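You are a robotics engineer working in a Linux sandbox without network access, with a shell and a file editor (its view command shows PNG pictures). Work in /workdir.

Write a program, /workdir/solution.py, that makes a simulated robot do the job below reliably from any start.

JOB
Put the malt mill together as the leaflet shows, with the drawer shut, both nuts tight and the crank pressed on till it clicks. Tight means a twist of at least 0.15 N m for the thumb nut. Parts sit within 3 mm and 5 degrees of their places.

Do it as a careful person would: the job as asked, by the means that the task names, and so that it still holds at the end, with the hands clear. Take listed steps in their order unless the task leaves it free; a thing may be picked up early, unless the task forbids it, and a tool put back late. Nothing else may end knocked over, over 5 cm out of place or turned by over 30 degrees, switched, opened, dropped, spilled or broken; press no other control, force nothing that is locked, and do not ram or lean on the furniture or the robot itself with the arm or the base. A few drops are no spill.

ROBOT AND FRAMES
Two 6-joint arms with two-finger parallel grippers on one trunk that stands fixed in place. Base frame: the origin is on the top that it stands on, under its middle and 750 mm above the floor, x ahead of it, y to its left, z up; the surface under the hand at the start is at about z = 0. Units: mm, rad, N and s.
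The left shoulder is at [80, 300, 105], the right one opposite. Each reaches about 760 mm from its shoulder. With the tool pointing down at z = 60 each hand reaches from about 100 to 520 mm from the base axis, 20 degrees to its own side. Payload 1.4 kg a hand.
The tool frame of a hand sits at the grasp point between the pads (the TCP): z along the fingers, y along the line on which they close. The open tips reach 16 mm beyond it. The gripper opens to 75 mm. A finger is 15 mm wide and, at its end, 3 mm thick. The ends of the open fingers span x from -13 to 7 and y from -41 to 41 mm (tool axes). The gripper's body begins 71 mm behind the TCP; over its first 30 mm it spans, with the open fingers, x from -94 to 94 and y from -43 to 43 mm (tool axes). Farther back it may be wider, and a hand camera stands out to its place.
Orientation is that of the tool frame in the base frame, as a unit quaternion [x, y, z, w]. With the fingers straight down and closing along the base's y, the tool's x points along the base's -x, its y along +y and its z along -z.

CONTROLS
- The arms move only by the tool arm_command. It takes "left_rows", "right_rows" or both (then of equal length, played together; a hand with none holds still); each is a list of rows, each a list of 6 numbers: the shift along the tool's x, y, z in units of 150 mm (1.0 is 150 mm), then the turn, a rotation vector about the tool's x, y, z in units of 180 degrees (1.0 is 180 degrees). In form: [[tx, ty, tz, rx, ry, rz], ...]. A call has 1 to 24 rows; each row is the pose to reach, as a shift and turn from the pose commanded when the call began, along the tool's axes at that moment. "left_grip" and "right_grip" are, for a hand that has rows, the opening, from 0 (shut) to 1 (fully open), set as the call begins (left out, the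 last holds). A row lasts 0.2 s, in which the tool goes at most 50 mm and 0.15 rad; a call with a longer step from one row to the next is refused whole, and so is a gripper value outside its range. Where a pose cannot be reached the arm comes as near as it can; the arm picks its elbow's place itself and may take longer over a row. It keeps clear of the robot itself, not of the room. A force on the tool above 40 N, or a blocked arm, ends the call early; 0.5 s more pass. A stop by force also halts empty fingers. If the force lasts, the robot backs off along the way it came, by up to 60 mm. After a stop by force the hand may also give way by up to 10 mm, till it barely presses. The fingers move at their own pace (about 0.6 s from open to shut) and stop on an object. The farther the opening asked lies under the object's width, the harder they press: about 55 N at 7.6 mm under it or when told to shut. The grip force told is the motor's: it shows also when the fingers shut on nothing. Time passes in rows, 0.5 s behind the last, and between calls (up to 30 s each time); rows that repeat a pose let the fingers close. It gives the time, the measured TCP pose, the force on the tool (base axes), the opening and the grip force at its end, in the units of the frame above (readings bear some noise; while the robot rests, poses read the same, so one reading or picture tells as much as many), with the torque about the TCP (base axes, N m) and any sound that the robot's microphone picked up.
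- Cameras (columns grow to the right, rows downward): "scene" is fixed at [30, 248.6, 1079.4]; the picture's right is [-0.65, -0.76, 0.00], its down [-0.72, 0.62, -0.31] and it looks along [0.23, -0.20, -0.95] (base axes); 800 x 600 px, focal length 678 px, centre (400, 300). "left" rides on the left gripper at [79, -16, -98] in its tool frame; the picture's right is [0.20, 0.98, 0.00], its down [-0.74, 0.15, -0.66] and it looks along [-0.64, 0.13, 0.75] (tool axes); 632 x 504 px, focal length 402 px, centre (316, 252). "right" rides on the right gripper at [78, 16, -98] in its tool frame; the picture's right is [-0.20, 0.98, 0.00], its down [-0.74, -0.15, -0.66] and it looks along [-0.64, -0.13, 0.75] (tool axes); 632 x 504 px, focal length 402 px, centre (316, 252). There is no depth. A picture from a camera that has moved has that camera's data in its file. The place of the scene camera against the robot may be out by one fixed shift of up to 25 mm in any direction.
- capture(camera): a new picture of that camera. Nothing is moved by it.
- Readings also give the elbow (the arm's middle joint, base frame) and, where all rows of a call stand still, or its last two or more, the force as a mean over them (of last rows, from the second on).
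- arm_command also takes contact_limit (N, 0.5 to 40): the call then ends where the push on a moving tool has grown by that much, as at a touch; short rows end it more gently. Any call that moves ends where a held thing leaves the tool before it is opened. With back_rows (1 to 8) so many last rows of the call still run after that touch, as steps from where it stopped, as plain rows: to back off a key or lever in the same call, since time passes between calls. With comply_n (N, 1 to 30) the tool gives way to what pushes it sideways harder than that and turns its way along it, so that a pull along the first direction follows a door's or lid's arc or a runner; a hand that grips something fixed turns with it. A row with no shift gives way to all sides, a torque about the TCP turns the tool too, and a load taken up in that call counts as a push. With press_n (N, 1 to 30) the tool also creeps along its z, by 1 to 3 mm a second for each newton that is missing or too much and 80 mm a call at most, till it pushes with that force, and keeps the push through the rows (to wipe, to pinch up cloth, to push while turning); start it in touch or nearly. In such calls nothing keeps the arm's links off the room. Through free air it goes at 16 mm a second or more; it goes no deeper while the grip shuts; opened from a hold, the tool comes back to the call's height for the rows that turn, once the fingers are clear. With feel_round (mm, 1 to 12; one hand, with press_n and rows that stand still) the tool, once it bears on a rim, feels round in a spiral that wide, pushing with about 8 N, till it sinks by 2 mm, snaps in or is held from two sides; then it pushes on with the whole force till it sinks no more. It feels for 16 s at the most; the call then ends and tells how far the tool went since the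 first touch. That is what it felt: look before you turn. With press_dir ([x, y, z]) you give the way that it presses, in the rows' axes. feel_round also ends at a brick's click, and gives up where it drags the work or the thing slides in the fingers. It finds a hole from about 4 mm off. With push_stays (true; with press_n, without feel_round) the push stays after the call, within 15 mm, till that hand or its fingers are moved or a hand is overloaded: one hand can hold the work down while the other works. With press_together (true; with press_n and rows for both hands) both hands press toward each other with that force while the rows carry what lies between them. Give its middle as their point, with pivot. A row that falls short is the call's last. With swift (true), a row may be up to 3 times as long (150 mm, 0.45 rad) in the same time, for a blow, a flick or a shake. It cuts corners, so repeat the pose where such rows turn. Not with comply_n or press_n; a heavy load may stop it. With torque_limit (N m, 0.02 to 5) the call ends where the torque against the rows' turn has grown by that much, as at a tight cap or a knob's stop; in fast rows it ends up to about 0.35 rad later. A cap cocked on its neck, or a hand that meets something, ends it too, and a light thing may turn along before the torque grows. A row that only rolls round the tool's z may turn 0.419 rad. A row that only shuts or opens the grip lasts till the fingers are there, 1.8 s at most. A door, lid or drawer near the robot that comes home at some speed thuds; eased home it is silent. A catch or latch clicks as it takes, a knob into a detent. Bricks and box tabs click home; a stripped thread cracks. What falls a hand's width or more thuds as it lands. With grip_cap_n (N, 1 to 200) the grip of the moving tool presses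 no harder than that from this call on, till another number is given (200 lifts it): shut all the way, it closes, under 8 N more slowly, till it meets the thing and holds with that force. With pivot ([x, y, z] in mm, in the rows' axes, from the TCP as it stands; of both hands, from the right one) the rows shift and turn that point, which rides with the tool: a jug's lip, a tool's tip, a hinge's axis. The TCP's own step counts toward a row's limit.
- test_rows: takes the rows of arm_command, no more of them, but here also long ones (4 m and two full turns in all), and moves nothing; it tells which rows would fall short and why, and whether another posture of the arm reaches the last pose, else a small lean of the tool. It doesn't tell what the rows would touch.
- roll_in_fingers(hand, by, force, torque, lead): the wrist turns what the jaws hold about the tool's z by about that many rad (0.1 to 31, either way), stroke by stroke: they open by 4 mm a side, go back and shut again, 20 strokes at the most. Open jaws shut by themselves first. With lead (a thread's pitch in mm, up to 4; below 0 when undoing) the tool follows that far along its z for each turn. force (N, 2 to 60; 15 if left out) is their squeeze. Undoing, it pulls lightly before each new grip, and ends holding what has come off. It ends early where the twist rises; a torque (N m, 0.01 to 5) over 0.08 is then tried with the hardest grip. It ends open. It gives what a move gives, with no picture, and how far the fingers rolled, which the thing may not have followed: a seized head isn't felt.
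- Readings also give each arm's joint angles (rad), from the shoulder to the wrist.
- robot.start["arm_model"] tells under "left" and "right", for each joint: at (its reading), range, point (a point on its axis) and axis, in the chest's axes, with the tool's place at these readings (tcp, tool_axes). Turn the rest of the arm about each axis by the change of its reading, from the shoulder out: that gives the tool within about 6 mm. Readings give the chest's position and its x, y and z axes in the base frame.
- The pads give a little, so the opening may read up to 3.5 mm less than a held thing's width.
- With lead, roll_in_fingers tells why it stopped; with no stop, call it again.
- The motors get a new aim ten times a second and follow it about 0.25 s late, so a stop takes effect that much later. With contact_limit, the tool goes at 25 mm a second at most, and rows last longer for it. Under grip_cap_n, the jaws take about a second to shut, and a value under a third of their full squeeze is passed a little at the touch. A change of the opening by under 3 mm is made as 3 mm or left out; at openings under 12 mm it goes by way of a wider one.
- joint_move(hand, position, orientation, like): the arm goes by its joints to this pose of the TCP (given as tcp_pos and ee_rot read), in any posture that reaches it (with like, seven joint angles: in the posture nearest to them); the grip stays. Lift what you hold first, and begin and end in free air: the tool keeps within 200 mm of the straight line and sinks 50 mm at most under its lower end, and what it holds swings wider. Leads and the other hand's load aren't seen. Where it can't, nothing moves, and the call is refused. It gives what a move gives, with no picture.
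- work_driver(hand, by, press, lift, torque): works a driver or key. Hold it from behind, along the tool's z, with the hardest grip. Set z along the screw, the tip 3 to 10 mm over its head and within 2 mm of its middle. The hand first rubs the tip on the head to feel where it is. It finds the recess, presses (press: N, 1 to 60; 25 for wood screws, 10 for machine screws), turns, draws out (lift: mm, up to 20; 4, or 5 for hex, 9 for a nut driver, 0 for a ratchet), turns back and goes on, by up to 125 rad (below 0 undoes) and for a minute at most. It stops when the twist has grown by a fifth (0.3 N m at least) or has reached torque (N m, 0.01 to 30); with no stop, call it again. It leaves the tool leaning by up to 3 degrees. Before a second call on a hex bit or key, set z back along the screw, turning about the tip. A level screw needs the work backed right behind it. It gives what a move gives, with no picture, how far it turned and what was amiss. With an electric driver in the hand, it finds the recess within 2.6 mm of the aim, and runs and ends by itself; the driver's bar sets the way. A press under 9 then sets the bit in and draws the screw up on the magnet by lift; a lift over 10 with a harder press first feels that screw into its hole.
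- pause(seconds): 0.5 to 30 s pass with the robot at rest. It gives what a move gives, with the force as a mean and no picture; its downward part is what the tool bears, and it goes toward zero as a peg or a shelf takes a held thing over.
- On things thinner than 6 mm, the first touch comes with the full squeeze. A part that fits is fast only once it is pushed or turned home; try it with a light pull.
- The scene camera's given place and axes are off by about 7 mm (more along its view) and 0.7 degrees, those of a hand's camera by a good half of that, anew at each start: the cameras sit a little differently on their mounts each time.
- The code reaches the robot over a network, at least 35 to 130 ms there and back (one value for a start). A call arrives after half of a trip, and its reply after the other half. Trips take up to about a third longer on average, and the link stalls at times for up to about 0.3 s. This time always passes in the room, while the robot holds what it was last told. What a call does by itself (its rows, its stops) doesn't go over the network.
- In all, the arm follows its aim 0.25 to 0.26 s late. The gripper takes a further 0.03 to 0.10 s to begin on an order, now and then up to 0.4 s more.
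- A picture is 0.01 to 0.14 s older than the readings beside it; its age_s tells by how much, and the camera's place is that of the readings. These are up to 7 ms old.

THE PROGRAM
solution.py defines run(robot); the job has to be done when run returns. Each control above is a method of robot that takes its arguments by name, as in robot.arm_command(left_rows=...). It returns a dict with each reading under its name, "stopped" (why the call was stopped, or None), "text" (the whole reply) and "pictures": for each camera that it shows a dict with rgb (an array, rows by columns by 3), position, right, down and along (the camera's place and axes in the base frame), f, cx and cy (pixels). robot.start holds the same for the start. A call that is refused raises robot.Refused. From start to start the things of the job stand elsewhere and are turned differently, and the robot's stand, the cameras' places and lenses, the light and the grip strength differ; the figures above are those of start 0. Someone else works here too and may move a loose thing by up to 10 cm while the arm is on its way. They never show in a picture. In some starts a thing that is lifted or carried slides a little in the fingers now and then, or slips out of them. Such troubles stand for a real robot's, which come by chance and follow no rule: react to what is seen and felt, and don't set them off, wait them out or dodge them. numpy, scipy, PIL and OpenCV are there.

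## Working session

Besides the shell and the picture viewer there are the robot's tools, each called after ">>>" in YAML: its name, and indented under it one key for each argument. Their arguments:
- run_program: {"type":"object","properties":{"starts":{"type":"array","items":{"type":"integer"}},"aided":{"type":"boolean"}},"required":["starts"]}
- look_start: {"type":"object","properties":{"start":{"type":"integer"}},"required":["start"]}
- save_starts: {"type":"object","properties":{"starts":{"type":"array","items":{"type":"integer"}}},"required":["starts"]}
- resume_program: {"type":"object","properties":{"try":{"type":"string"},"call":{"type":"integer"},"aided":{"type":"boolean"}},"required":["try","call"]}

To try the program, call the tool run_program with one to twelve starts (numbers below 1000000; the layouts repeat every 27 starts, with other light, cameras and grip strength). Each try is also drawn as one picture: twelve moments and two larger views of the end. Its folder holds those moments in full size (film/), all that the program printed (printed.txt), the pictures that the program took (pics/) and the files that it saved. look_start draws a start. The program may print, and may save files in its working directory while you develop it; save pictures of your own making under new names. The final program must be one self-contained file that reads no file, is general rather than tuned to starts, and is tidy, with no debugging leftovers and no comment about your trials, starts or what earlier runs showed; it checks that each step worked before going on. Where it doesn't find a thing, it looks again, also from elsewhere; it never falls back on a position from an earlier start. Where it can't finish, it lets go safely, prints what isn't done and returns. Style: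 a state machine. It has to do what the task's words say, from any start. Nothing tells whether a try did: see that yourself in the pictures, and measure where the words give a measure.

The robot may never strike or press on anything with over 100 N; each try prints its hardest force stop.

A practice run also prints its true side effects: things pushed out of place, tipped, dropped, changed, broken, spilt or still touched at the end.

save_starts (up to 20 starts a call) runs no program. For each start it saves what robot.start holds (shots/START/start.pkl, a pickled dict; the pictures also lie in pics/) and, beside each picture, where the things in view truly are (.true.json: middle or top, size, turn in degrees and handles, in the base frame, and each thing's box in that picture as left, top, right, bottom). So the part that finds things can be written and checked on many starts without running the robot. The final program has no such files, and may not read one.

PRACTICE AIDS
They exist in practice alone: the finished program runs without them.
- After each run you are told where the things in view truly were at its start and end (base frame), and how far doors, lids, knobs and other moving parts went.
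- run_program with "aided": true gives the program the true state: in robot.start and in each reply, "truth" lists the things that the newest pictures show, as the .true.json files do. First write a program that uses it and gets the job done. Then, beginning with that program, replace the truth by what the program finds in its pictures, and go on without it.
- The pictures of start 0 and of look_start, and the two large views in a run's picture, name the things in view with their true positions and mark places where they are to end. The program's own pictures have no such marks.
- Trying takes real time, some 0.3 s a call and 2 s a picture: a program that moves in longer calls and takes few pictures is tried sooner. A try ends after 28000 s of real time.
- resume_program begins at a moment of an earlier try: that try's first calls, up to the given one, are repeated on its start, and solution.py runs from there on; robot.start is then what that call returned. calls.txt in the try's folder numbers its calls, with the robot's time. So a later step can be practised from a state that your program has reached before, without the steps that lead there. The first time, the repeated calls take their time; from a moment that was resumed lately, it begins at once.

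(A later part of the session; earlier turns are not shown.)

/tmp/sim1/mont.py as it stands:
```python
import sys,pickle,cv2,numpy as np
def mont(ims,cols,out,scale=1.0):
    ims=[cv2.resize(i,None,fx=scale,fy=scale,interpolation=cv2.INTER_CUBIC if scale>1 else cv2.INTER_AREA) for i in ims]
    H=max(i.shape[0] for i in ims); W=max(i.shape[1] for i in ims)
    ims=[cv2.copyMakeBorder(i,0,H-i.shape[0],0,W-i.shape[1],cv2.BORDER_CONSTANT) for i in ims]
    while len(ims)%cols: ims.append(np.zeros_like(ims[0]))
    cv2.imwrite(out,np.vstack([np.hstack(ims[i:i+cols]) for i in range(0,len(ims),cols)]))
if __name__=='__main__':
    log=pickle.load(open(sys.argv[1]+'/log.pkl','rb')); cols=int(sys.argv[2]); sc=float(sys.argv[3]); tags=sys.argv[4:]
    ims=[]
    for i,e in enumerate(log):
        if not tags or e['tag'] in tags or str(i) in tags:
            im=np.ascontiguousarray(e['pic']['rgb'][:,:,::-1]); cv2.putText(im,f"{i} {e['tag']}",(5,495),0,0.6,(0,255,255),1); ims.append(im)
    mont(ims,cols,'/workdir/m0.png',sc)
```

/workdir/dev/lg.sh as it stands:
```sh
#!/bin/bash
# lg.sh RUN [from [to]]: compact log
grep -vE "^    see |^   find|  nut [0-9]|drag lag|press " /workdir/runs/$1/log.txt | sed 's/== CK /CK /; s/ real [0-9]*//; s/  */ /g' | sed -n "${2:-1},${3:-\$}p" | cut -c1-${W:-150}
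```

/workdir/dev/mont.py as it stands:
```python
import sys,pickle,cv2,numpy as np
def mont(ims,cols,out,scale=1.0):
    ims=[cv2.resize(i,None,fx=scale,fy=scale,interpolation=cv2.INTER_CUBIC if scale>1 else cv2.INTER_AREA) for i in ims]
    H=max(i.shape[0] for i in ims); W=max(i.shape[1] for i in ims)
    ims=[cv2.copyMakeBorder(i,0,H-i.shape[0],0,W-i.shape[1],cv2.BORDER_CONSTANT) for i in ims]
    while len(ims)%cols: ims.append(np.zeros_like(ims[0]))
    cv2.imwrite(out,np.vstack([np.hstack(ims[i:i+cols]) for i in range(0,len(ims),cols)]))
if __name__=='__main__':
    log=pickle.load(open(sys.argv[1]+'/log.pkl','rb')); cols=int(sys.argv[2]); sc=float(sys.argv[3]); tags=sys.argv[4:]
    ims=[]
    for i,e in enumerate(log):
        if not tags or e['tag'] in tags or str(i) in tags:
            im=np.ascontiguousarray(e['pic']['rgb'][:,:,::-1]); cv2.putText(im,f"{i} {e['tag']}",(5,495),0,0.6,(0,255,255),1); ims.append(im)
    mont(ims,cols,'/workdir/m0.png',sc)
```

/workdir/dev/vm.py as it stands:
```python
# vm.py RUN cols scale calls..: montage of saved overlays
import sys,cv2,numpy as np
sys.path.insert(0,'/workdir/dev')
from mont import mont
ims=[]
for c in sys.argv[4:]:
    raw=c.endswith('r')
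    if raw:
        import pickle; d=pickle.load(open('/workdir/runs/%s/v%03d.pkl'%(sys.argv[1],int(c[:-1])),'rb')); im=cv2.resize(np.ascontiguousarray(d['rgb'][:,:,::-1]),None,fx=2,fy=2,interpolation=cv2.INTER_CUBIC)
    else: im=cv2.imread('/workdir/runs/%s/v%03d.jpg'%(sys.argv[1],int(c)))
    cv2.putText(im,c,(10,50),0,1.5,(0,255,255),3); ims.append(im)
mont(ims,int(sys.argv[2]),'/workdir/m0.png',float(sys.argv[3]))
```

```bash
cd /workdir; cat src/70_grasps.py; cat src/dev_hooks.py
```

```text
# --------------------------------------------------------------------------------------- grasps

class Pinch:
    """One way to take a shape: at any of the points, closing along any of the axes on `width` mm.

    The fingers open by `spare` mm a side to come and by 2 mm a side to go.
    """

    def __init__(self, shape, points, axes, width, cost=0.0, spare=8, depths=(3, 8)):
        self.shape, self.points, self.axes, self.depths = shape, points, axes, depths
        self.width, self.cost = width, cost
        self.wide, self.loose, self.shut = width + 2 * spare, max(width + 4, 12), width - 2

    def tools(self):
        """The tool's poses in the shape's axes at which only the pads touch it."""
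        tools = []
        for point, axis, sign in itertools.product(self.points, self.axes, (1, -1)):
            first = unit(np.cross(axis, Y if abs(axis[2]) > 0.9 else Z))
            turned = from_axes(np.cross(sign * axis, first), sign * axis, first, point) @ about(Y, np.arange(0, 360, 7.5) * DEG)
            tools += [turned @ back(depth) for depth in self.depths]
        tools = np.concatenate(tools)
        for opening, distance, need in ((self.width + 1.5, 0, 0.2), (self.loose, 12, 1), (self.wide, 0, 2), (self.wide, 25, 2)):
            for side in SIDES.values():
                balls = hand_balls(side, round(opening))
                centres = apply(tools @ back(distance), balls[:, :3])
                tools = tools[least_gap(centres + 1000 * Z, balls[:, 3], [(self.shape, pose(1000 * Z))]) > need]
        return tools


class Poke:
    """One way to push a shape: with the tips of the shut fingers on the point, along `way`."""
    wide = loose = shut = 0
    STAND_OFF = 6

    def __init__(self, shape, point, way):
        fingers = SIGHTS[SIGHTS @ way > 0.2]
        first = unit(np.cross(fingers, (1, 2, 3)))
        tools = (from_axes(first, np.cross(fingers, first), fingers, point)[:, None] @ about(Z, np.arange(12) * PI / 6)).reshape(-1, 4, 4)
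        tips = apply(tools, hand_balls(1, 0)[:12, :3]) - point - 16 * tools[:, None, :3, 2]
        first_tip = tips[np.arange(len(tips)), (tips @ way).argmax(1)]
        tools = pose(-0.5 * first_tip - (0.5 * first_tip @ way + self.STAND_OFF)[:, None] * way) @ tools @ back(16)
        balls = hand_balls(1, 0)
        room = least_gap(apply(tools, balls[:, :3]) + 1000 * Z, balls[:, 3], [(shape, pose(1000 * Z))])
        self.tools = tools[room > self.STAND_OFF - 0.5]
        self.cost = 2 * (1 - self.tools[:, :3, 2] @ way)


POKES = {DRAWER: [Poke(DRAWER, np.array([0, -81.3, 27.1]), Y)], FRAME: [Poke(FRAME, np.array([-64, -12, 104]), X)],
         CAP: [Poke(CAP, np.array([0, y, 12.1]), -Z) for y in (-12, 12)]}
PINCHES = {
    FRAME: [Pinch(FRAME, [(x, y, 68) for x in range(-24, 25, 6) for y in (-45.5, 45.5)], [Y], 30, 0.5, spare=6, depths=[7]),
            Pinch(FRAME, [(x, y, 90) for x in (-53.2, 53.2) for y in (-12, 0, 12)], [X], 21.7, spare=7, depths=[8])],
    DRAWER: [Pinch(DRAWER, [(x, -54.2, 44) for x in (-15, 0, 15)], [Y], 7.9, depths=[3]),
             Pinch(DRAWER, [(x, y, 41) for x in (-67.7, 67.7) for y in (-35, -20)], [X], 4.8, 0.3, depths=[3])],
    **{shape: [Pinch(shape, [(x, 0, 0)], apply(about(X, np.arange(-2, 3) * PI / 12), Y), 31.8, abs(x) / 30, spare=6, depths=(7, 11))
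               for x in (-14, 0, 14)]
       for shape in (SHORT_ROLLER, DRIVE_ROLLER)},
    CAP: [Pinch(CAP, [(0, y, 6) for y in (-12, 12)], [X], 22, depths=(8, 11, 13)),
          Pinch(CAP, [(0, y, 6) for y in (-30, 30)], [X], 22, 0.5, depths=(8, 11, 13)),
          Pinch(CAP, [(0, y, 6) for y in (-34, 34)], [Z], 12.1, 1.0, spare=6, depths=(6, 10)),
          Pinch(CAP, [(0, 0, -11)], [Y], 43, 1.0, spare=6, depths=(9, 12))],
    NUT: [Pinch(NUT, [(0, 0, 2.4)], apply(about(Z, np.arange(12) * PI / 12), X), 21, depths=(8, 11)),
          Pinch(NUT, [(0, 0, 0)], [Z], 15, 0.5, spare=6, depths=[11])],
    CRANK: [Pinch(CRANK, [(16.3, 0, -24)], [X], 6.6, spare=5, depths=(7, 10)),
            Pinch(CRANK, [(16.3, 0, -40)], [X], 6.6, 0.5, spare=5, depths=(7, 10)),
            Pinch(CRANK, [(42, 0, -73.2)], [Z], 22, 1.5)],
    HOPPER: [Pinch(HOPPER, [(x, y, 134) for x in (-58.3, 58.3) for y in (-15, 0, 15)], [X], 3.3, depths=[7]),
             Pinch(HOPPER, [(x, y, 134) for x in (-15, 0, 15) for y in (-58.3, 58.3)], [Y], 3.3, depths=[7])],
    LID: [Pinch(LID, [(0, 0, 25.3)], apply(about(Z, np.arange(12) * PI / 12), X), 22.8, depths=(5, 9))],
}


class Seat:
    """Where a thing is to go: any of the `poses` on `base` (None for the table), at their costs.

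    It comes in straight from the shift `way`, and may be let go short of home by any of `shorts` mm.
    `detours` are further poses, in its own axes at home, through which the hand must be able to take it;
    `lean` is the most that the tool may lean there.
    """

    def __init__(self, base, poses, way, shorts=(0,), costs=0, detours=(), lean=PI):
        self.base, self.poses, self.shorts, self.lean = base, np.reshape(poses, (-1, 4, 4)), np.array(shorts, float), lean
        self.length, self.out = norm(np.array(way, float)), unit(np.array(way, float))
        self.costs, self.detours = np.broadcast_to(costs, len(self.poses)), np.reshape(detours, (-1, 4, 4))

    @property
    def way_in(self):
        return -(self.base.pose[:3, :3] @ self.out if self.base else self.out)

    def along(self, homes, distances):
        """The thing's poses on the table when it is that far from home."""
        poses = pose(np.multiply.outer(distances, self.out)) @ homes
        return self.base.pose @ poses if self.base else poses


Move = collections.namedtuple("Move", "cost hand pinch grasp home short")
NO_MOVE = Move(np.inf, *[None] * 5)
APPROACH, LIFT, RETREAT = 50, 35, 30
REGRASP_COST, NO_WAY = 3, 50


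def cheapest(moves):
    return min(moves, key=lambda move: move.cost, default=NO_MOVE)


def strain(hand, tools):
    """A cost for each row of tool poses, from their lean and the joints' room, and the postures."""
    q = hand.model.solve(tools)
    room = joint_room(q).min(-1)
    lean = np.arccos(np.clip(-tools[..., 0, 2, 2], -1, 1))
    reach = np.maximum(norm(tools[..., 0, :2, 3] - LINK_ENDS[0, :2] * (1, hand.side)) - 350, 0)
    return np.where(room > JOINT_SPARE, 0.6 * lean ** 2 + reach / 300 + 0.06 / np.maximum(room, JOINT_SPARE), np.inf), q


def crowding(hand, q, opening, ignore, need):
    """A cost for each row of postures, from how near the hand comes to other things."""
    room = hand.clearance(q.reshape(-1, 6), opening, [*ignore, hand.other]).reshape(q.shape[:-1]).min(-1)
    return np.where(room > need, 2 / np.clip(room, 0.8, 8), np.inf)


def approach_path(tools):
    return np.stack([tools, tools @ back(15), tools @ back(APPROACH), pose(LIFT * Z) @ tools], -3)


def pick_costs(hand, thing, pinch, tools, need=1.2):
    """What it costs to take the thing with the tool at each of these poses."""
    costs, q = strain(hand, approach_path(tools))
    for postures, opening in ((q[:, :3], pinch.wide), (q[:, :1], pinch.shut)):
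        rows = np.isfinite(costs)
        if rows.any():
            costs[rows] += crowding(hand, postures[rows], opening, [thing], need) / 2
    return costs


def placings(hand, thing, pinch, grasps, costs, seat, slack=0.0, need=0.8):
    """For each grasp, which costs `costs` to begin with, the cheapest Move that ends at the seat.

    Moves that would cost `slack` more than the best one are passed over.
    """
    homes, shorts = (a.ravel() for a in np.meshgrid(np.arange(len(seat.poses)), seat.shorts))
    distances = shorts[:, None] + np.outer(seat.length - shorts, [0, 0.25, 0.6, 1])
    path = np.concatenate([seat.along(seat.poses[homes, None], distances), seat.along(seat.poses[homes, None], 0) @ seat.detours], 1)
    fixed = seat.costs[homes] + 4 * (shorts - shorts.min()) / seat.length
    if seat.base:
        points = apply(path, thing.shape.skin[::3]).reshape(len(path), -1, 3)
        fixed[least_gap(points, np.zeros(points.shape[1]), hand.world.obstacles([thing, *hand.world.mill])) < 0] = np.inf
    tools = path @ grasps[:, None, None]
    more, q = strain(hand, np.concatenate([tools, tools[:, :, :1] @ back(RETREAT)], 2))
    least = np.where(-tools[:, :, 0, 2, 2] >= np.cos(seat.lean), costs[:, None] + more + fixed, np.inf)
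    order = np.argsort(least, axis=None)[:min(np.isfinite(least).sum(), 2400)]
    total = np.full(least.shape, np.inf)
    for k in range(0, len(order), 80):
        g, t = np.unravel_index(order[k:k + 80], least.shape)
        if least[g[0], t[0]] + 0.5 > total.min() + slack:
            break
        total[g, t] = least[g, t] + (crowding(hand, q[g, t], pinch.loose, [thing], need) + crowding(hand, q[g, t, :1], pinch.shut, [thing], need)) / 2
    return [Move(row[t], hand, pinch, grasp, seat.poses[homes[t]], shorts[t]) for row, t, grasp in zip(total, total.argmin(1), grasps)]


def plan(hands, thing, seat, ways=PINCHES):
    """The cheapest way to take the thing to the seat in one grasp; its cost is inf if there is none."""
    best = NO_MOVE
    for pinch, hand in itertools.product(ways[thing.shape], hands):
        costs = pick_costs(hand, thing, pinch, thing.pose @ pinch.tools) + pinch.cost
        rows = costs < best.cost - 0.5
        if rows.any():
            best = cheapest([best, *placings(hand, thing, pinch, pinch.tools[rows], costs[rows], seat)])
    return best


def plan_held(hand, seat):
    """The cheapest way to the seat for what the hand holds."""
    return placings(hand, hand.load, hand.pinch, inv(hand.load.local)[None], np.zeros(1), seat, need=-0.7)[0]


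def stopovers(hands, thing, rests, seat):
    """A seat of poses at which to put the thing down, each costed by the rest of the way from there, in one or two more grasps.

    `rests` has a row of poses for each side that the thing can lie on.
    """
    # A nut may be let go tipped, which lets the hand turn it farther over; it then drops flat.
    tips = np.array([0, -1, 1] if thing.shape is NUT else [0])
    rests = rests @ about(Y, 18 * DEG * tips)[:, None, None]
    lowest = apply(rests, thing.shape.corners)[..., 2].min(-1)
    rests[..., 2, 3] += lowest[0] - lowest
    taking, placing = [], []
    for pinch, hand in itertools.product(PINCHES[thing.shape], hands):
        balls = hand_balls(hand.side, round(pinch.wide))
        tools = pinch.tools if thing.shape is not NUT else pinch.tools[np.abs(pinch.tools[:, 1:3, 1]).max(1) > 0.999]
        costs = np.full((*rests.shape[:3], len(tools)), np.inf)
        for k in np.ndindex(rests.shape[:2]):
            room = least_gap(apply(pose(-lowest[0, k[1], 0] * Z) @ rests[k][0] @ tools, balls[:, :3]), balls[:, 3], [])
            costs[k][:, room > 1.5] = strain(hand, approach_path(rests[k][:, None] @ tools[room > 1.5]))[0] + 2 / np.minimum(room[room > 1.5], 8)
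        rows = np.isfinite(costs).any((0, 1, 2))
        if rows.any():
            taking.append(costs[..., rows].reshape(len(tips), -1, rows.sum()) + pinch.cost)
            placing += [move.cost for move in placings(hand, thing, pinch, tools[rows], np.zeros(rows.sum()), seat, slack=2)]
    taking = np.concatenate(taking, 2)
    direct = (taking[0] + placing).min(1)
    onward = np.minimum(direct, (taking[0] + (taking + direct[:, None]).min((0, 1))).min(1) + REGRASP_COST)
    return Seat(None, rests, 25 * Z, costs=np.add.outer(0.5 * np.abs(tips), np.minimum(onward, NO_WAY) + REGRASP_COST).ravel())


Handover = collections.namedtuple("Handover", "cost giving taking place")
NO_HANDOVER = Handover(np.inf, NO_MOVE, NO_MOVE, None)
MEETING_LOW, MEETING_HIGH = (200, -120, 200), (420, 120, 380)
HANDS_APART = 30


def handover(thing, holds, seat):
    """The cheapest way to pass the thing in mid-air from one of the `holds`, Moves of one hand, to the other hand and so to the seat."""
    def few(moves):
        moves = sorted((move for move in moves if np.isfinite(move.cost)), key=lambda move: move.cost)
        return moves[:40] + moves[40:240:5]

    def hands_at(moves):
        balls = np.array([hand_balls(move.hand.side, round(move.pinch.wide)) for move in moves])
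        balls = balls[:, (balls[0, :, 3] > 0) | (np.arange(balls.shape[1]) % 3 == 0)]
        return apply(np.array([move.grasp for move in moves]), balls[..., :3]), balls[0, :, 3]

    holds, best = few(holds), NO_HANDOVER
    takes = holds and few(move for pinch in PINCHES[thing.shape]
                          for move in placings(holds[0].hand.other, thing, pinch, pinch.tools, np.full(len(pinch.tools), pinch.cost), seat, 3))
    if not takes:
        return best
    (centres, radii), theirs = hands_at(holds), hands_at(takes)
    apart = np.array([ball_gap(own[None], radii, *theirs) for own in centres])
    costs = np.add.outer([move.cost for move in holds], [move.cost for move in takes]) + REGRASP_COST
    costs += np.where(apart > HANDS_APART, 10 / np.maximum(apart - HANDS_APART + 5, 5), np.inf)
    places = pose(RANDOM.uniform(MEETING_LOW, MEETING_HIGH, (3000, 3)), Rotation.from_quat(RANDOM.normal(size=(3000, 4))).as_rotvec())
    for k in np.argsort(costs, axis=None)[:20]:
        pair = holds[k // len(takes)], takes[k % len(takes)]
        if costs.flat[k] + 0.5 > best.cost:
            break
        postures = [move.hand.model.solve(places[:, None] @ move.grasp @ back(np.array([0, APPROACH]))) for move in pair]
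        room = np.minimum(*(joint_room(q).min(1) for q in postures))
        rows = np.argsort(-room)[:min((room > 0.1).sum(), 20)]
        if len(rows):
            free = np.minimum(*(move.hand.clearance(q[rows, 0], move.pinch.wide, [thing, move.hand.other]) for move, q in zip(pair, postures)))
            arms = [move.hand.balls(q[rows, 0], move.pinch.wide) for move, q in zip(pair, postures)]
            more = np.where((free > 2 * FREE) & (ball_gap(*arms[0], *arms[1]) > HANDS_APART - 6), 0.1 / room[rows], np.inf)
            best = cheapest([best, Handover(costs.flat[k] + more.min(), *pair, places[rows[more.argmin()]])])
    return best


def plan_handover(hand, thing, seat):
    """The Move with which this hand best picks the thing up for the other to take it on, costed to the seat."""
    best = handover(thing, [Move(cost + pinch.cost, hand, pinch, grasp, None, 0) for pinch in PINCHES[thing.shape]
                            for cost, grasp in zip(pick_costs(hand, thing, pinch, thing.pose @ pinch.tools), pinch.tools)], seat)
    return best.giving._replace(cost=best.cost)


# ======================================================================= development only
import os, pickle, sys, time, glob
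np.set_printoptions(precision=1, suppress=True, linewidth=190)
class Spy:
    """Counts calls, keeps truth and a light log."""
    def __init__(s, robot):
        s.robot, s.start, s.Refused, s.calls, s.log, s.last, s.now = robot, robot.start, robot.Refused, 0, [], robot.start, []
        s.note(robot.start)
    def note(s, r):
        if r.get('truth'): s.now = r['truth']
    def __getattr__(s, name):
        if name.startswith('__') or name in ('robot', 'now'): raise AttributeError(name)
        def call(**kw):
            r = getattr(s.robot, name)(**kw); s.calls += 1; s.note(r)
            if name not in ('test_rows', 'capture'):
                s.last = r
                extra = {a: b for a, b in r.items() if a not in s.start and not any(w in a for w in ('joints allow', 'mean force', 'stops so far', 'stopped in', 'truth'))}
                if r['stopped'] or extra: print('  !', s.calls, str(r['stopped'])[:150], str(extra)[:260])
            return r
        return call
def dev_names(w):
    return {**{id(t): ('thing', i) for i, t in enumerate(w.things)}, **{id(h.model): ('model', i) for i, h in enumerate(w.hands)}}
class DevPickler(pickle.Pickler):
    def persistent_id(s, o):
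        if isinstance(o, Spy): return 'spy'
        if isinstance(o, type) and globals().get(o.__name__) is o and o.__module__ == World.__module__: return 'class:' + o.__name__
        if isinstance(o, Shape): return 'shape:' + next((k for k, v in globals().items() if v is o), '')
        if isinstance(o, Pinch): return next('pinch:%d:%d' % (i, j) for i, l in enumerate(PINCHES.values()) for j, p in enumerate(l) if p is o)
        if isinstance(o, (View, Fit, Poke)): return 'none'
def dev_load(path, spy):
    for n in ('feed_nut', 'press_crank'):
        if not hasattr(Job, n): setattr(Job, n, lambda s: 0)
    class U(pickle.Unpickler):
        def persistent_load(s, k):
            a = k.split(':')
            if a[0] == 'pinch': return list(PINCHES.values())[int(a[1])][int(a[2])]
            return spy if k == 'spy' else None if k == 'none' else globals().get(a[1])
    calls, w = U(open(path, 'rb')).load(); spy.calls = calls
    w.views = []; w.sounds = ''
    for t in w.things + [h.camera for h in w.hands]: t.__dict__.setdefault('last_pose', None); t.__dict__.setdefault('confirmed', False)
    for h in w.hands: h.model.__dict__.setdefault('burden', 0)
    for h in w.hands: h.__dict__.pop('lag', 0)
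    return w
def checkpoint(w, label):
    r = w.robot.pause(seconds=0.5); [h.take_readings(r) for h in w.hands]
    DevPickler(open('ck_%d_%.2f.pkl' % (w.robot.calls, r['t']), 'wb')).dump((w.robot.calls, w))
    print('== CK', label, 'call', w.robot.calls, 't %.0f real %.0f' % (r['t'], time.time() - T0))
def dev_world(robot, kind):
    spy = Spy(robot)
    if robot.start['t'] < 1: return kind(spy), False
    found = []
    for f in glob.glob('/workdir/runs/*/ck_*.pkl'):
        if abs(float(f.split('_')[-1][:-4]) - robot.start['t']) < 1.5:
            w = dev_load(f, spy); found.append((sum(norm(h.told_pose[:3, 3] - robot.start[h.name + '_tcp_pos']) for h in w.hands), -os.path.getmtime(f), f))
    f = min(found)[2]; w = dev_load(f, spy); [h.take_readings(robot.start) for h in w.hands]; print('resumed', f, round(min(found)[0], 1)); return w, True
T0 = time.time(); VERBOSE = False
def dev_draw(view, solids, name, scale=2):
    im = cv2.resize(np.ascontiguousarray(view.rgb[:, :, ::-1]), None, fx=scale, fy=scale, interpolation=cv2.INTER_CUBIC)
    for k, (sh, T) in enumerate(solids):
        I = sh.seen_edges(apply(inv(T), view.camera[:3, 3])); I = I[view.unhidden(apply(T, sh.edges[I]), view.blockers(solids[:k] + solids[k + 1:] + view.intruders))]
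        for p in (view.lens.pixels(apply(inv(view.camera) @ T, sh.edges[I])) + .5) * scale: cv2.circle(im, (int(p[0]), int(p[1])), 1, (0, 0, 255), -1)
    cv2.imwrite(name, im)
def dev_trace(view, thing, fit):
    w = view.hand.world
    if not w.explored: return
    if not fit.good or fit.quality < .4 or norm(fit.off[:3]) > 2.5 or norm(fit.off[3:]) > 1.5 * DEG: print('    see', w.robot.calls, view.hand.name[0], thing.name, 'q %.2f a %d slack %.1f' % (fit.quality, fit.amount, fit.slack), fit.off * np.repeat([1, 57.3], 3), '' if fit.good else 'BAD')
    dev_draw(view, w.solids(), 'v%03d.jpg' % w.robot.calls)
    pickle.dump(dict(rgb=view.rgb, camera=view.camera, tool=view.tool, f=view.lens.f, opening=view.opening, things={t.name: t.pose for t in w.things if t.known}), open('v%03d.pkl' % w.robot.calls, 'wb'))
TRACE = dev_trace
def tr(r, n): return [(t['centre'], t['yaw'], t['tilt']) for t in r.now if n in t['name']]
def err(t, home): return log(inv(home) @ t.local) * np.repeat([1, 57.3], 3)
def lean(T): return round(np.degrees(np.arccos(-T[2, 2])))
def dev_state(w):
    sys.stdout = LOG
    if w.state.__name__ in CK and not isinstance(w.robot.robot, FAKES): checkpoint(w, w.state.__name__ + ' ' + w.task.label)
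CK = ('fetch', 'stand_frame', 'feed', 'fasten'); FAKES = ()
def run(robot):
    w, resumed = dev_world(robot, Job)
    if resumed: dev_renew(w)
    w.run()
def dev_renew(w):
    """New task table for an old checkpoint."""
    old, k, state, move, stood = w.tasks, w.tasks.index(w.task), w.state.__name__, w.move, w.stood_for and w.tasks.index(w.stood_for)
    w.tasks = w.list_tasks(); w.task = w.tasks[k]; w.stood_for = None if stood is None else w.tasks[stood]
    for a, b in zip(old, w.tasks): b.part, b.done, b.parts, b.fed, b.fast = a.part, a.done, a.parts, a.fed, getattr(a, 'fast', a.done)
    w.misses = 0; w.state = getattr(w, state); w.sounds = ''; w.fitted = [t.part for t in w.tasks if t.done]
def dev_truth(w, thing):
    if not DEEP: return ''
    w.robot.capture(camera='scene'); t = [t for t in w.robot.now if 'frame' in t['name']][0]
    return 'true %s %s %s est %s %.1f' % (t['centre'], t['yaw'], t['tilt'], thing.pose[:2, 3], log(thing.pose)[5] / DEG)
DEEP = False
def dev_found(w, thing, fits):
    thing.merits = [round(float(f.merit), 2) for f in fits[:3]]
    if not DEEP is None: print('   find', thing.name, thing.merits, *([apply(fits[0].pose, thing.shape.middle).round(), fits[0].pose[2, :3], round(fits[0].amount)] if fits else []))
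def dev_travel(hand, goal):
    far, turn = gap(hand.pose, hand.model.tool(goal))
    if far > 10 or turn > 2.5 * DEG: print('    travel off', hand.world.robot.calls, hand.name, '%.0f mm %.1f' % (far, turn / DEG), (hand.model.q - goal) / DEG, goal / DEG)
class Log:
    def __init__(s): s.f, s.out = None, sys.stdout
    def write(s, t):
        s.f = s.f or open('log.txt', 'a'); s.f.write(t); s.f.flush()
        if t.startswith(('the ', 'a ', 'The', 'Not', 'Traceback')): s.out.write(t[:110] + '\n')
    def flush(s): pass
LOG = Log()
```

```bash
cd /workdir; W=170 dev/lg.sh 049_start46 | head -150
```

```text
CK stand_frame the drawer call 55 t 136
 stand [360.1 2.8] -91.81835924627855 from [370.1 2.8] -91.81835924627855
CK fetch the drawer call 56 t 143
 fetch drawer 2.8 left [ 67.7 -36.1 43.8] lean 22 65.0
 ! 65 stopped in row 6 (left hand): the held thing left the tool; the commanded pose is now the measured one {}
the drawer: the drawer slipped out of the fingers
CK fetch the drawer call 74 t 174
 fetch drawer 2.9 left [ 67.7 -36.1 43.8] lean 21 65.0
CK feed the drawer call 94 t 214
 left 12.3 [-1.1 0. 0.4 -0.2 -0.2 0.6] F [-0. -3. 3.]
 left 2.5 [-1.5 0. 0.2 -0.4 -0.2 0.5] F [-2. 3. -2.]
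CK fasten the drawer call 105 t 232
 check 1 1 [-0.8 0.7 1. 0.6 0.1 0.1]
CK stand_frame the drive roller call 136 t 266
 stand [190.3 1.7] -11.888119295670805 from [370.3 1.7] -91.88811913482513
 haul right 0.6 [ 53.2 -15.1 97.4] 23 49 49
CK stand_frame the drive roller call 171 t 317
CK fetch the drive roller call 172 t 318
 fetch drive roller 1.0 right [-1.4 0. 10.9] lean 7 0.0
 travel off 184 right 10 mm 1.8 [-0.1 -0.6 0.1 2. 0.6 -0.9] [57.8 -0.6 94.1 74.1 93.7 67.9]
CK feed the drive roller call 192 t 349
 left 0.3 off [ 0.6 -0.4 -0. ] 0.2 lag [ 0.2 -1.6 -1.6] F [-0. 2. -3.]
 check 1 2 [-0.8 0.5 0.8 0. -0.1 0.1]
CK fetch the short roller call 211 t 368
 fetch short roller 2.7 left [ 1.4 -5.5 9.4] lean 31 0.0
CK feed the short roller call 234 t 407
 left -1.1 off [-0.2 -0.3 -0. ] 0.3 lag [ 1.4 0.3 -1.7] F [ 0. -0. -4.]
 check 1 2 [-0.4 0.2 0.3 -0. -0. 0. ]
CK fetch a bearing cap call 251 t 423
 fetch cap 1 1.9 right [ 0. -7. 18.] lean 22 3.0
 ! 262 stopped in row 9 (right hand): the held thing left the tool; the commanded pose is now the measured one {'heard': 'thud'}
a bearing cap: the cap 1 slipped out of the fingers
CK fetch a bearing cap call 283 t 499
 fetch cap 1 6.3 right [ 0. 12. 19.] lean 1 stopover
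 regrasp inf stopover 5.1 passing inf [ 170. -460. 19.9] [0. 0. 1.]
 ! 296 stopped in row 8 (right hand): the held thing left the tool; the commanded pose is now the measured one {}
a bearing cap: the cap 1 slipped out of the fingers
 travel off 303 right 5 mm 2.7 [-0.8 0.1 0.1 1.3 -1. -2.2] [ 0.8 -5.7 105.9 79.7 111.5 -59.7]
CK fetch a bearing cap call 305 t 564
 fetch cap 1 6.1 right [ 0. -12. 19.] lean 2 stopover
 regrasp inf stopover 5.1 passing inf [ 170. -460. 19.9] [0. 0. 1.]
 left -0.3 off [-0.1 0. 0. ] 0.2 lag [ 0.4 -0.3 -0.1] F [ 1. -0. -2.]
CK fetch a bearing cap call 333 t 622
 fetch cap 1 1.8 right [ 0. -8.6 18.6] lean 13 3.0
 ! 339 None {'right hand out of reach, approached as far as the arm can': "row 2 (row 2: the arm would meet the robot's body; short by 3.0 mm and 0.017 rad)"}
a bearing cap: the fingers missed the cap 1
CK fetch a bearing cap call 342 t 632
 fetch cap 1 2.1 right [ 0. -8.6 18.6] lean 15 3.0
 ! 347 None {'right hand out of reach, approached as far as the arm can': "row 2 (row 2: the arm would meet the robot's body; short by 4.0 mm and 0.035 rad)"}
 ! 349 None {'right hand out of reach, approached as far as the arm can': "row 1 (row 1: the arm would meet the robot's body; short by 5.0 mm and 0.0 rad)"}
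a bearing cap: the fingers missed the cap 1
CK fetch a bearing cap call 350 t 640
 fetch cap 1 1.9 right [ 0. -8.6 18.6] lean 15 3.0
 ! 353 None {'right hand out of reach, approached as far as the arm can': "row 4 (row 4: the arm would meet the robot's body; short by 7.0 mm and 0.017 rad)"}
 ! 355 None {'right hand out of reach, approached as far as the arm can': "row 1 (row 1: the arm would meet the robot's body; short by 6.0 mm and 0.017 rad)"}
a bearing cap: the fingers missed the cap 1
CK fetch a bearing cap call 358 t 648
 fetch cap 1 2.1 right [ 0. -8.6 18.6] lean 16 3.0
 ! 368 stopped in row 2 (right hand): the held thing left the tool; the commanded pose is now the measured one {}
a bearing cap: the cap 1 slipped out of the fingers
 ! 370 None {'right hand out of reach, approached as far as the arm can': "row 4 (row 4: the arm would meet the robot's body; short by 7.0 mm and 0.105 rad)"}
 travel off 370 right 94 mm 95.2 [ 39.2 5.3 6.4 -29.1 34.1 -51.5] [-93.9 -34.1 130.5 80.9 55.2 42. ]
 ! 371 None {'right hand out of reach, approached as far as the arm can': "row 1 (row 1: the arm would meet the robot's body; short by 12.0 mm and 0.07 rad)"}
 travel off 371 right 94 mm 95.2 [ 39.2 5.3 6.4 -29.1 34.1 -51.5] [-93.9 -34.1 130.5 80.9 55.2 42. ]
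 ! 372 None {'right hand out of reach, approached as far as the arm can': "row 1 (row 1: the arm would meet the robot's body; short by 12.0 mm and 0.07 rad)"}
 travel off 372 right 94 mm 95.2 [ 39.2 5.3 6.4 -29.1 34.1 -51.5] [-93.9 -34.1 130.5 80.9 55.2 42. ]
a bearing cap: the right arm was held up on its way
CK fetch a bearing cap call 379 t 677
 fetch cap 2 7.2 right [10. 34. 6.] lean 0 stopover
 regrasp inf stopover 53.6 passing 6.1 [ 275.7 -425.7 11. ] [ 1. 0. -0.]
 ! 392 stopped in row 12 (right hand): the held thing left the tool; the commanded pose is now the measured one {}
a bearing cap: the cap 2 slipped out of the fingers
CK fetch a bearing cap call 401 t 740
 fetch cap 1 6.9 right [ 0. 30. -7.] lean 2 stopover
 regrasp inf stopover 53.8 passing 5.4 [ 280. -460. 12.1] [-0. 0. -1.]
 ! 414 stopped in row 22 (right hand): the held thing left the tool; the commanded pose is now the measured one {}
a bearing cap: the cap 1 slipped out of the fingers
Not done: a bearing cap, a bearing cap, a thumb nut, a thumb nut, the crank, the hopper, the lid.
```

```bash
cd /workdir/runs/049_start46; ls | head -30; ls | wc -l; for c in 62 63 64 65 66 258 259 260 261 262 263 293 294 295 296 297 366 367 368 369 390 391 392 412 413 414; do grep -E "^ *$c[ :.]" calls.txt | cut -c1-260; done; tail -30 printed.txt
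```

```text
calls.txt
ck_105_232.10.pkl
ck_136_266.40.pkl
ck_171_316.80.pkl
ck_172_318.50.pkl
ck_192_349.40.pkl
ck_211_367.70.pkl
ck_234_406.80.pkl
ck_251_422.60.pkl
ck_283_498.80.pkl
ck_305_564.50.pkl
ck_333_621.70.pkl
ck_342_632.50.pkl
ck_350_639.80.pkl
ck_358_648.00.pkl
ck_379_677.20.pkl
ck_401_739.50.pkl
ck_55_136.50.pkl
ck_56_142.60.pkl
ck_74_174.10.pkl
ck_94_214.00.pkl
film
film.png
log.txt
pics
printed.txt
solution.py
v059.jpg
v059.pkl
v061.jpg
149
62 152.8 s arm_command
63 153.6 s arm_command
64 154.8 s arm_command
65 156.5 s arm_command
66 157.9 s arm_command
258 437.1 s arm_command
259 438.3 s arm_command
260 440.1 s arm_command
261 440.1 s capture
262 443.2 s arm_command
263 448.1 s arm_command
293 531.4 s arm_command
294 533.2 s arm_command
295 533.3 s capture
296 542.8 s arm_command
297 544.2 s arm_command
366 658.6 s arm_command
367 660.4 s arm_command
368 661.5 s arm_command
369 662.9 s arm_command
390 709.2 s arm_command
391 709.3 s capture
392 718.5 s arm_command
412 771.2 s arm_command
413 771.3 s capture
414 782.3 s arm_command
the drawer: the drawer slipped out of the fingers
a bearing cap: the cap 1 slipped out of the fingers
a bearing cap: the cap 1 slipped out of the fingers
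a bearing cap: the fingers missed the cap 1
a bearing cap: the fingers missed the cap 1
a bearing cap: the fingers missed the cap 1
a bearing cap: the cap 1 slipped out of the fingers
a bearing cap: the right arm was held up on its way
a bearing cap: the cap 2 slipped out of the fingers
a bearing cap: the cap 1 slipped out of the fingers
Not done: a bearing cap, a bearing cap, a thumb nut, a thumb nut, the crank, the hopper, the lid.
```

```bash
cd /workdir/dev; export OMP_NUM_THREADS=1 OPENBLAS_NUM_THREADS=1; ls ../runs/049_start46 | grep jpg | tr '\n' ' '; python3 vm.py 049_start46 3 0.4 261 295 367 391 413 64; grep -n "see" ../runs/049_start46/log.txt | cut -c1-150 | head -50
```

```text
v059.jpg v061.jpg v073.jpg v079.jpg v081.jpg v087.jpg v090.jpg v092.jpg v104.jpg v108.jpg v110.jpg v134.jpg v135.jpg v140.jpg v142.jpg v170.jpg v175.jpg v177.jpg v183.jpg v185.jpg v188.jpg v190.jpg v209.jpg v210.jpg v215.jpg v217.jpg v225.jpg v227.jpg v230.jpg v232.jpg v249.jpg v250.jpg v255.jpg v257.jpg v261.jpg v282.jpg v287.jpg v289.jpg v295.jpg v304.jpg v308.jpg v310.jpg v316.jpg v319.jpg v332.jpg v336.jpg v338.jpg v344.jpg v346.jpg v352.jpg v354.jpg v360.jpg v362.jpg v378.jpg v383.jpg v385.jpg v391.jpg v400.jpg v405.jpg v407.jpg v413.jpg 18:    see 59 l hopper board q 0.39 a 68 slack 2.5 [ 0.2 -1.7 -0.2  0.  -0.1  0.9] 
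19:    see 59 l drawer q 0.38 a 270 slack 1.4 [ 1.1  1.2 -0.1  0.  -0.4 -0.4] 
20:    see 61 l drawer q 0.38 a 246 slack 1.5 [-0.2 -0.1  0.  -0.1 -0.1 -0.1] 
23:    see 73 l hopper board q 0.36 a 269 slack 2.5 [ 0.4 -1.  -1.2 -0.4 -0.   0. ] 
24:    see 73 l frame q 0.56 a 47 slack 3.4 [ 1.2 -0.4  2.4 -0.  -0.2 -0. ] 
28:    see 79 l drawer q 0.40 a 268 slack 3.4 [ 1.7  2.   0.1  0.6 -0.6 -0.2] 
29:    see 81 l drawer q 0.40 a 244 slack 1.6 [-0.3  0.1  0.4  0.1 -0.   0.1] 
30:    see 90 l drawer q 0.34 a 193 slack 0.8 [-0.4  0.3 -0.4  0.2  0.2  0.3] 
31:    see 92 l drawer q 0.35 a 189 slack 0.7 [-0.2  0.1 -0.2  0.1  0.1  0.2] 
35:    see 104 r frame q 0.00 a 0 slack 3.9 [0. 0. 0. 0. 0. 0.] BAD
36:    see 104 r drawer q 0.00 a 0 slack 4.9 [0. 0. 0. 0. 0. 0.] BAD
38:    see 108 l drawer q 0.62 a 166 slack 12.6 [ 0.  -0.6 -1.3  4.5  0.6 -0.1] 
39:    see 135 r frame q 0.00 a 0 slack 5.1 [0. 0. 0. 0. 0. 0.] BAD
40:    see 135 r drawer q 0.00 a 0 slack 5.3 [0. 0. 0. 0. 0. 0.] BAD
61:    see 170 r frame q 0.48 a 330 slack 8.5 [ 0.5  4.6  1.8  0.2  0.1 -0. ] 
65:    see 175 r roller board q 0.21 a 117 slack 2.6 [ 0.9 -0.8 -0.3 -0.2  0.1  0.3] BAD
66:    see 175 r short roller q 0.68 a 158 slack 4.2 [ 2.6 -0.5  0.7  0.  -0.5  0.2] 
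67:    see 175 r cap 2 q 0.65 a 167 slack 4.3 [-2.2 -1.  -1.5 -0.1 -0.3 -0.3] 
68:    see 175 r drive roller q 0.67 a 230 slack 4.1 [-2.8 -4.9  2.5  0.  -0.3 -1.3] 
70:    see 188 l drive roller q 0.26 a 173 slack 3.5 [ 0.6  0.1 -0.4  0.  -0.   0.1] 
73:    see 209 r drive roller q 0.59 a 151 slack 3.3 [-2.4  0.3  2.3  0.   0.   0.1] 
74:    see 210 l drive roller q 0.31 a 100 slack 1.2 [ 1.8  0.6 -1.5 -0.  -0.   0. ] 
78:    see 215 l roller board q 0.33 a 168 slack 3.3 [ 0.3 -2.2 -1.2 -0.1  0.7  0. ] 
79:    see 227 l frame q 0.53 a 198 slack 2.6 [ 1.5  2.5 -1.6  0.4 -0.   0.5] 
87:    see 282 r frame q 0.60 a 179 slack 2.3 [ 2.  -1.6 -3.1 -0.6 -0.1 -0.2] 
91:    see 287 r roller board q 0.37 a 208 slack 2.1 [ 0.2  0.6 -0.7 -0.1 -0.  -0.3] 
92:    see 287 r nut 1 q 0.01 a 65 slack 3.8 [-0.6  0.   0.1 -0.9 -0.4  0. ] BAD
93:    see 287 r cap 1 q 0.74 a 175 slack 4.0 [ 0.8 -1.   0.7 -0.8  1.9 -0. ] 
94:    see 295 r cap 1 q 0.36 a 105 slack 3.1 [1.3 2.6 0.2 0.2 3.1 0.1] 
99:    see 304 r roller board q 0.12 a 272 slack 2.6 [-0.7  2.   0.8  0.3 -0.2  0. ] BAD
103:    see 308 r cap 2 q 0.00 a 0 slack 1.6 [-0.5 -0.2 -0.9 -0.1 -0.   0. ] BAD
106:    see 332 r cap 1 q 0.75 a 97 slack 9.2 [  3.5   2.3 -10.9   1.9  -0.5  -2. ] 
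109:    see 336 r cap 1 q 0.60 a 172 slack 2.8 [-0.3 -1.1 -1.1 -0.   3.4 -0.2] 
110:    see 338 r cap 1 q 0.48 a 185 slack 8.9 [-0.5 -2.1 -3.2 -1.9 -3.6  0.4] 
115:    see 344 r cap 1 q 0.62 a 166 slack 8.3 [ 0.4  2.   2.5  1.3  2.7 -0.3] 
116:    see 346 r cap 1 q 0.41 a 184 slack 8.9 [-0.3  0.5  1.1  0.1  4.4  0. ] 
122:    see 352 r cap 1 q 0.51 a 167 slack 8.3 [ 0.6 -1.8 -3.3 -1.5 -6.2  0.1] 
137:    see 378 r roller board q 0.52 a 94 slack 5.6 [-0.9  0.8  3.2  0.1 -0.1 -0. ] 
141:    see 383 r roller board q 0.38 a 188 slack 3.0 [-0.1 -0.5 -1.1  0.   0.  -0.1] 
142:    see 383 r cap 2 q 0.62 a 173 slack 8.9 [ 1.2  0.1 -2.5  0.4 -0.8  0.6] 
146:    see 400 r roller board q 0.51 a 209 slack 2.6 [-0.6 -2.3 -2.3 -0.4  0.3  0.1] 
150:    see 407 r cap 1 q 0.40 a 240 slack 1.6 [-0.2  0.3 -0.3  0.   0.1  0.1] 
151:    see 413 r cap 1 q 0.36 a 213 slack 3.2 [-0.7  0.1  0.3 -0.3  1.5 -0.6] [ WARN:0@0.027] global loadsave.cpp:275 findDecoder imread_('/workdir/runs/049_start46/v367.jpg'): can't open/read file: check file path/integrity
[ WARN:0@0.037] global loadsave.cpp:275 findDecoder imread_('/workdir/runs/049_start46/v064.jpg'): can't open/read file: check file path/integrity
Traceback (most recent call last):
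  File "/workdir/dev/vm.py", line 12, in <module>
    mont(ims,int(sys.argv[2]),'/workdir/m0.png',float(sys.argv[3]))
    ~~~~^^^^^^^^^^^^^^^^^^^^^^^^^^^^^^^^^^^^^^^^^^^^^^^^^^^^^^^^^^^
  File "/workdir/dev/mont.py", line 3, in mont
    ims=[cv2.resize(i,None,fx=scale,fy=scale,interpolation=cv2.INTER_CUBIC if scale>1 else cv2.INTER_AREA) for i in ims]
         ~~~~~~~~~~^^^^^^^^^^^^^^^^^^^^^^^^^^^^^^^^^^^^^^^^^^^^^^^^^^^^^^^^^^^^^^^^^^^^^^^^^^^^^^^^^^^^^^^
cv2.error: OpenCV(4.12.0) /io/opencv/modules/imgproc/src/resize.cpp:4208: error: (-215:Assertion failed) !ssize.empty() in function 'resize'
```

```bash
cd /workdir/dev; export OMP_NUM_THREADS=1 OPENBLAS_NUM_THREADS=1; python3 vm.py 049_start46 3 0.4 261 295 332 338 391 413
```

```text
(no output)
```

View /workdir/m0.png

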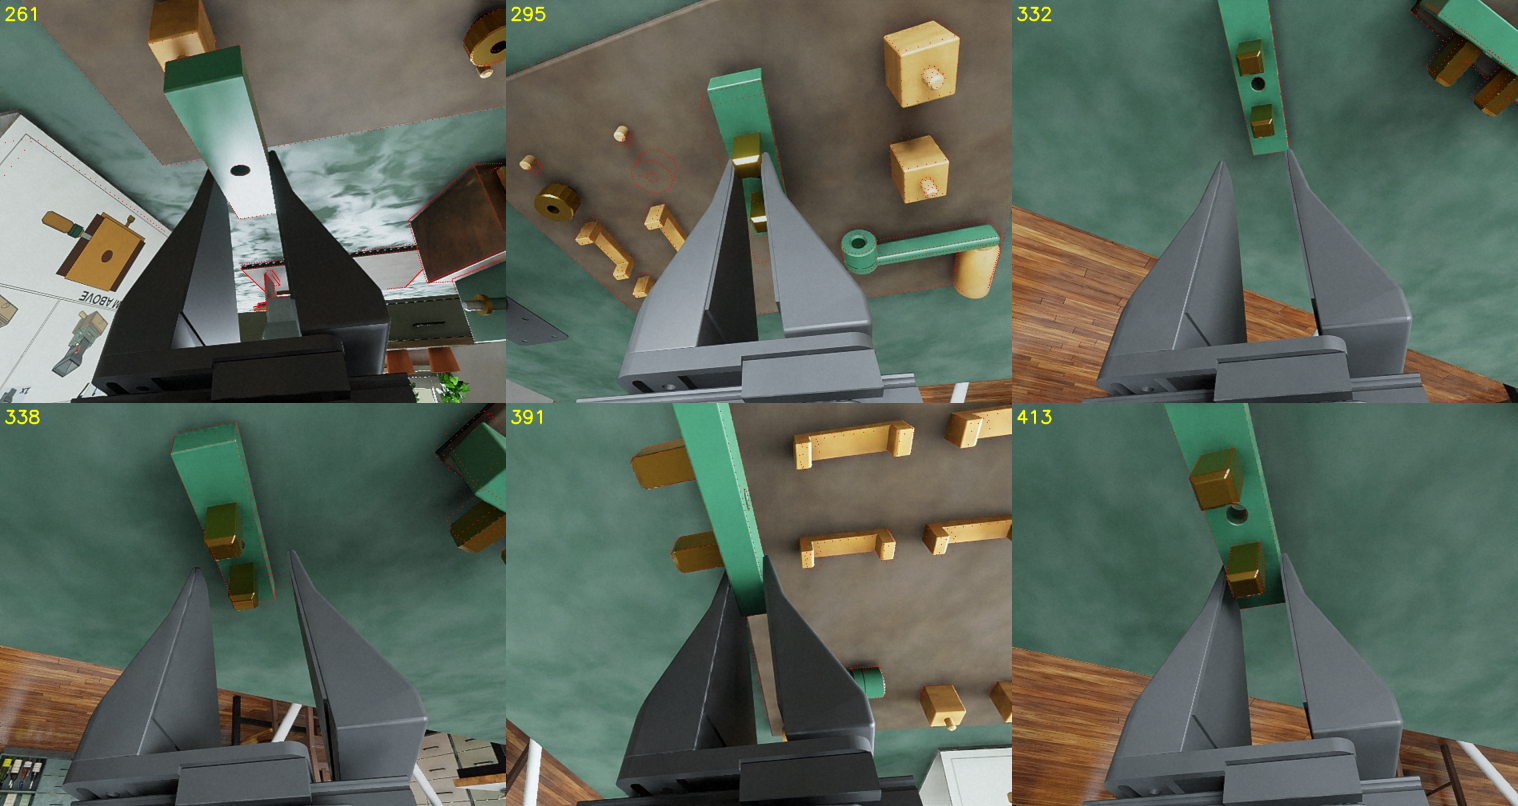

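```bash
cd /workdir/runs/049_start46; ls pics | head -5; ls pics | wc -l; grep -n -E "find|see 28[0-9]|see 30" log.txt | cut -c1-170 | sed -n 1,60p; cat ../../dev/rd.py; cat ../../dev/vm.py
```

```text
000_left.json
000_left.png
000_right.json
000_right.png
000_scene.json
198
1:   find leaflet [0.49, 0.44, 0.4] [666.   8. 137.] [ 0. -0.  1.] 681
2:   find drawer [0.46, 0.23, 0.17] [294. 295.  33.] [-0.  0.  1.] 994
3:   find lid [0.57, 0.57, 0.57] [486. 466.  26.] [-0.  -0.2  1. ] 900
4:   find hopper [0.6, 0.55, 0.48] [453. 230.  78.] [-0. -0.  1.] 1105
5:   find roller board [0.29, 0.18, 0.16] [ 362. -270.   18.] [-0. -0.  1.] 1611
6:   find hopper board [0.46, 0.44, 0.43] [371. 304.   5.] [ 0. -0.  1.] 1489
7:   find drive roller [0.42, 0.42, 0.42] [ 277. -262.   30.] [0.  0.2 1. ] 523
8:   find short roller [0.36, 0.34, 0.28] [ 281. -321.   26.] [-0.  0.  1.] 333
9:   find crank [0.48, 0.48, 0.28] [ 455. -337.   19.] [-0.  1. -0.] 760
10:   find cap 1 [0.59, 0.59, 0.58] [ 437. -229.   27.] [-0.  0.  1.] 697
11:   find cap 2 [0.43, 0.38, 0.25] [ 257. -386.   20.] [ 1. -0.  0.] 420
12:   find nut 1 [0.55, 0.54, 0.54] [ 320. -214.   14.] [-0. -0.  1.] 198
13:   find nut 2 [0.43, 0.42, 0.4] [ 242. -135.    8.] [ 1.  -0.3  0. ] 124
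25:   find drawer [0.51, 0.31, 0.21] [295. 296.  36.] [-0. -0.  1.] 782
87:    see 282 r frame q 0.60 a 179 slack 2.3 [ 2.  -1.6 -3.1 -0.6 -0.1 -0.2] 
88:   find cap 1 [0.59, 0.58, 0.55] [ 377. -218.    3.] [0. 0. 1.] 329
91:    see 287 r roller board q 0.37 a 208 slack 2.1 [ 0.2  0.6 -0.7 -0.1 -0.  -0.3] 
92:    see 287 r nut 1 q 0.01 a 65 slack 3.8 [-0.6  0.   0.1 -0.9 -0.4  0. ] BAD
93:    see 287 r cap 1 q 0.74 a 175 slack 4.0 [ 0.8 -1.   0.7 -0.8  1.9 -0. ] 
99:    see 304 r roller board q 0.12 a 272 slack 2.6 [-0.7  2.   0.8  0.3 -0.2  0. ] BAD
100:   find cap 1 [0.48, 0.43, 0.41] [ 341. -328.    3.] [-0. -0.  1.] 240
103:    see 308 r cap 2 q 0.00 a 0 slack 1.6 [-0.5 -0.2 -0.9 -0.1 -0.   0. ] BAD
138:   find cap 1 [0.55, 0.55, 0.54] [ 177. -457.   14.] [-0. -0. -1.] 353
147:   find cap 2 [0.63, 0.63, 0.57] [ 365. -282.   15.] [1.  0.  0.1] 308
# reads a run's pictures as Views
import sys,json,glob,os,time,pickle,numpy as np,cv2
sys.path.insert(0,'/workdir')
import solution as S
from solution import *
def pic(path):
    d=json.load(open(path[:-4]+'.json')); d['rgb']=np.ascontiguousarray(cv2.imread(path)[:,:,::-1]); return d
class R0:
    def __init__(s,start): s.start=start
def start_of(run):
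    n=int(run.split('start')[1]); st=dict(pickle.load(open('/workdir/shots/%d/start.pkl'%(n%27 if n>39 else n),'rb')))
    return st
def load(run,kind=None,upto=22):
    st=start_of(run); w=(kind or S.Worker)(R0(st)); V=[]
    for f in sorted(glob.glob('/workdir/runs/%s/pics/*.png'%run)):
        b=os.path.basename(f)
        if b.startswith('000') or 'scene' in b: continue
        h=w.hands['right' in b]; p=pic(f)
        V.append(S.View(h,p['rgb'],S.joints_for(h.side,S.told_camera(p)@inv(h.told_mount)),75)); V[-1].file=b
        if len(V)==upto: break
    return w,V
if __name__=='__main__':
    np.set_printoptions(precision=2,suppress=True,linewidth=150)
    for r in sys.argv[1:]:
        w,V=load(r)
        for v in V[:11]: print(v.file,v.q,v.camera[:3,3].round())
        print(w.robot.start['arm_model']['left']['joints'] if 'joints' in w.robot.start['arm_model']['left'] else w.robot.start['arm_model']['left'])
# vm.py RUN cols scale calls..: montage of saved overlays
import sys,cv2,numpy as np
sys.path.insert(0,'/workdir/dev')
from mont import mont
ims=[]
for c in sys.argv[4:]:
    raw=c.endswith('r')
    if raw:
        import pickle; d=pickle.load(open('/workdir/runs/%s/v%03d.pkl'%(sys.argv[1],int(c[:-1])),'rb')); im=cv2.resize(np.ascontiguousarray(d['rgb'][:,:,::-1]),None,fx=2,fy=2,interpolation=cv2.INTER_CUBIC)
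    else: im=cv2.imread('/workdir/runs/%s/v%03d.jpg'%(sys.argv[1],int(c)))
    cv2.putText(im,c,(10,50),0,1.5,(0,255,255),3); ims.append(im)
mont(ims,int(sys.argv[2]),'/workdir/m0.png',float(sys.argv[3]))
```

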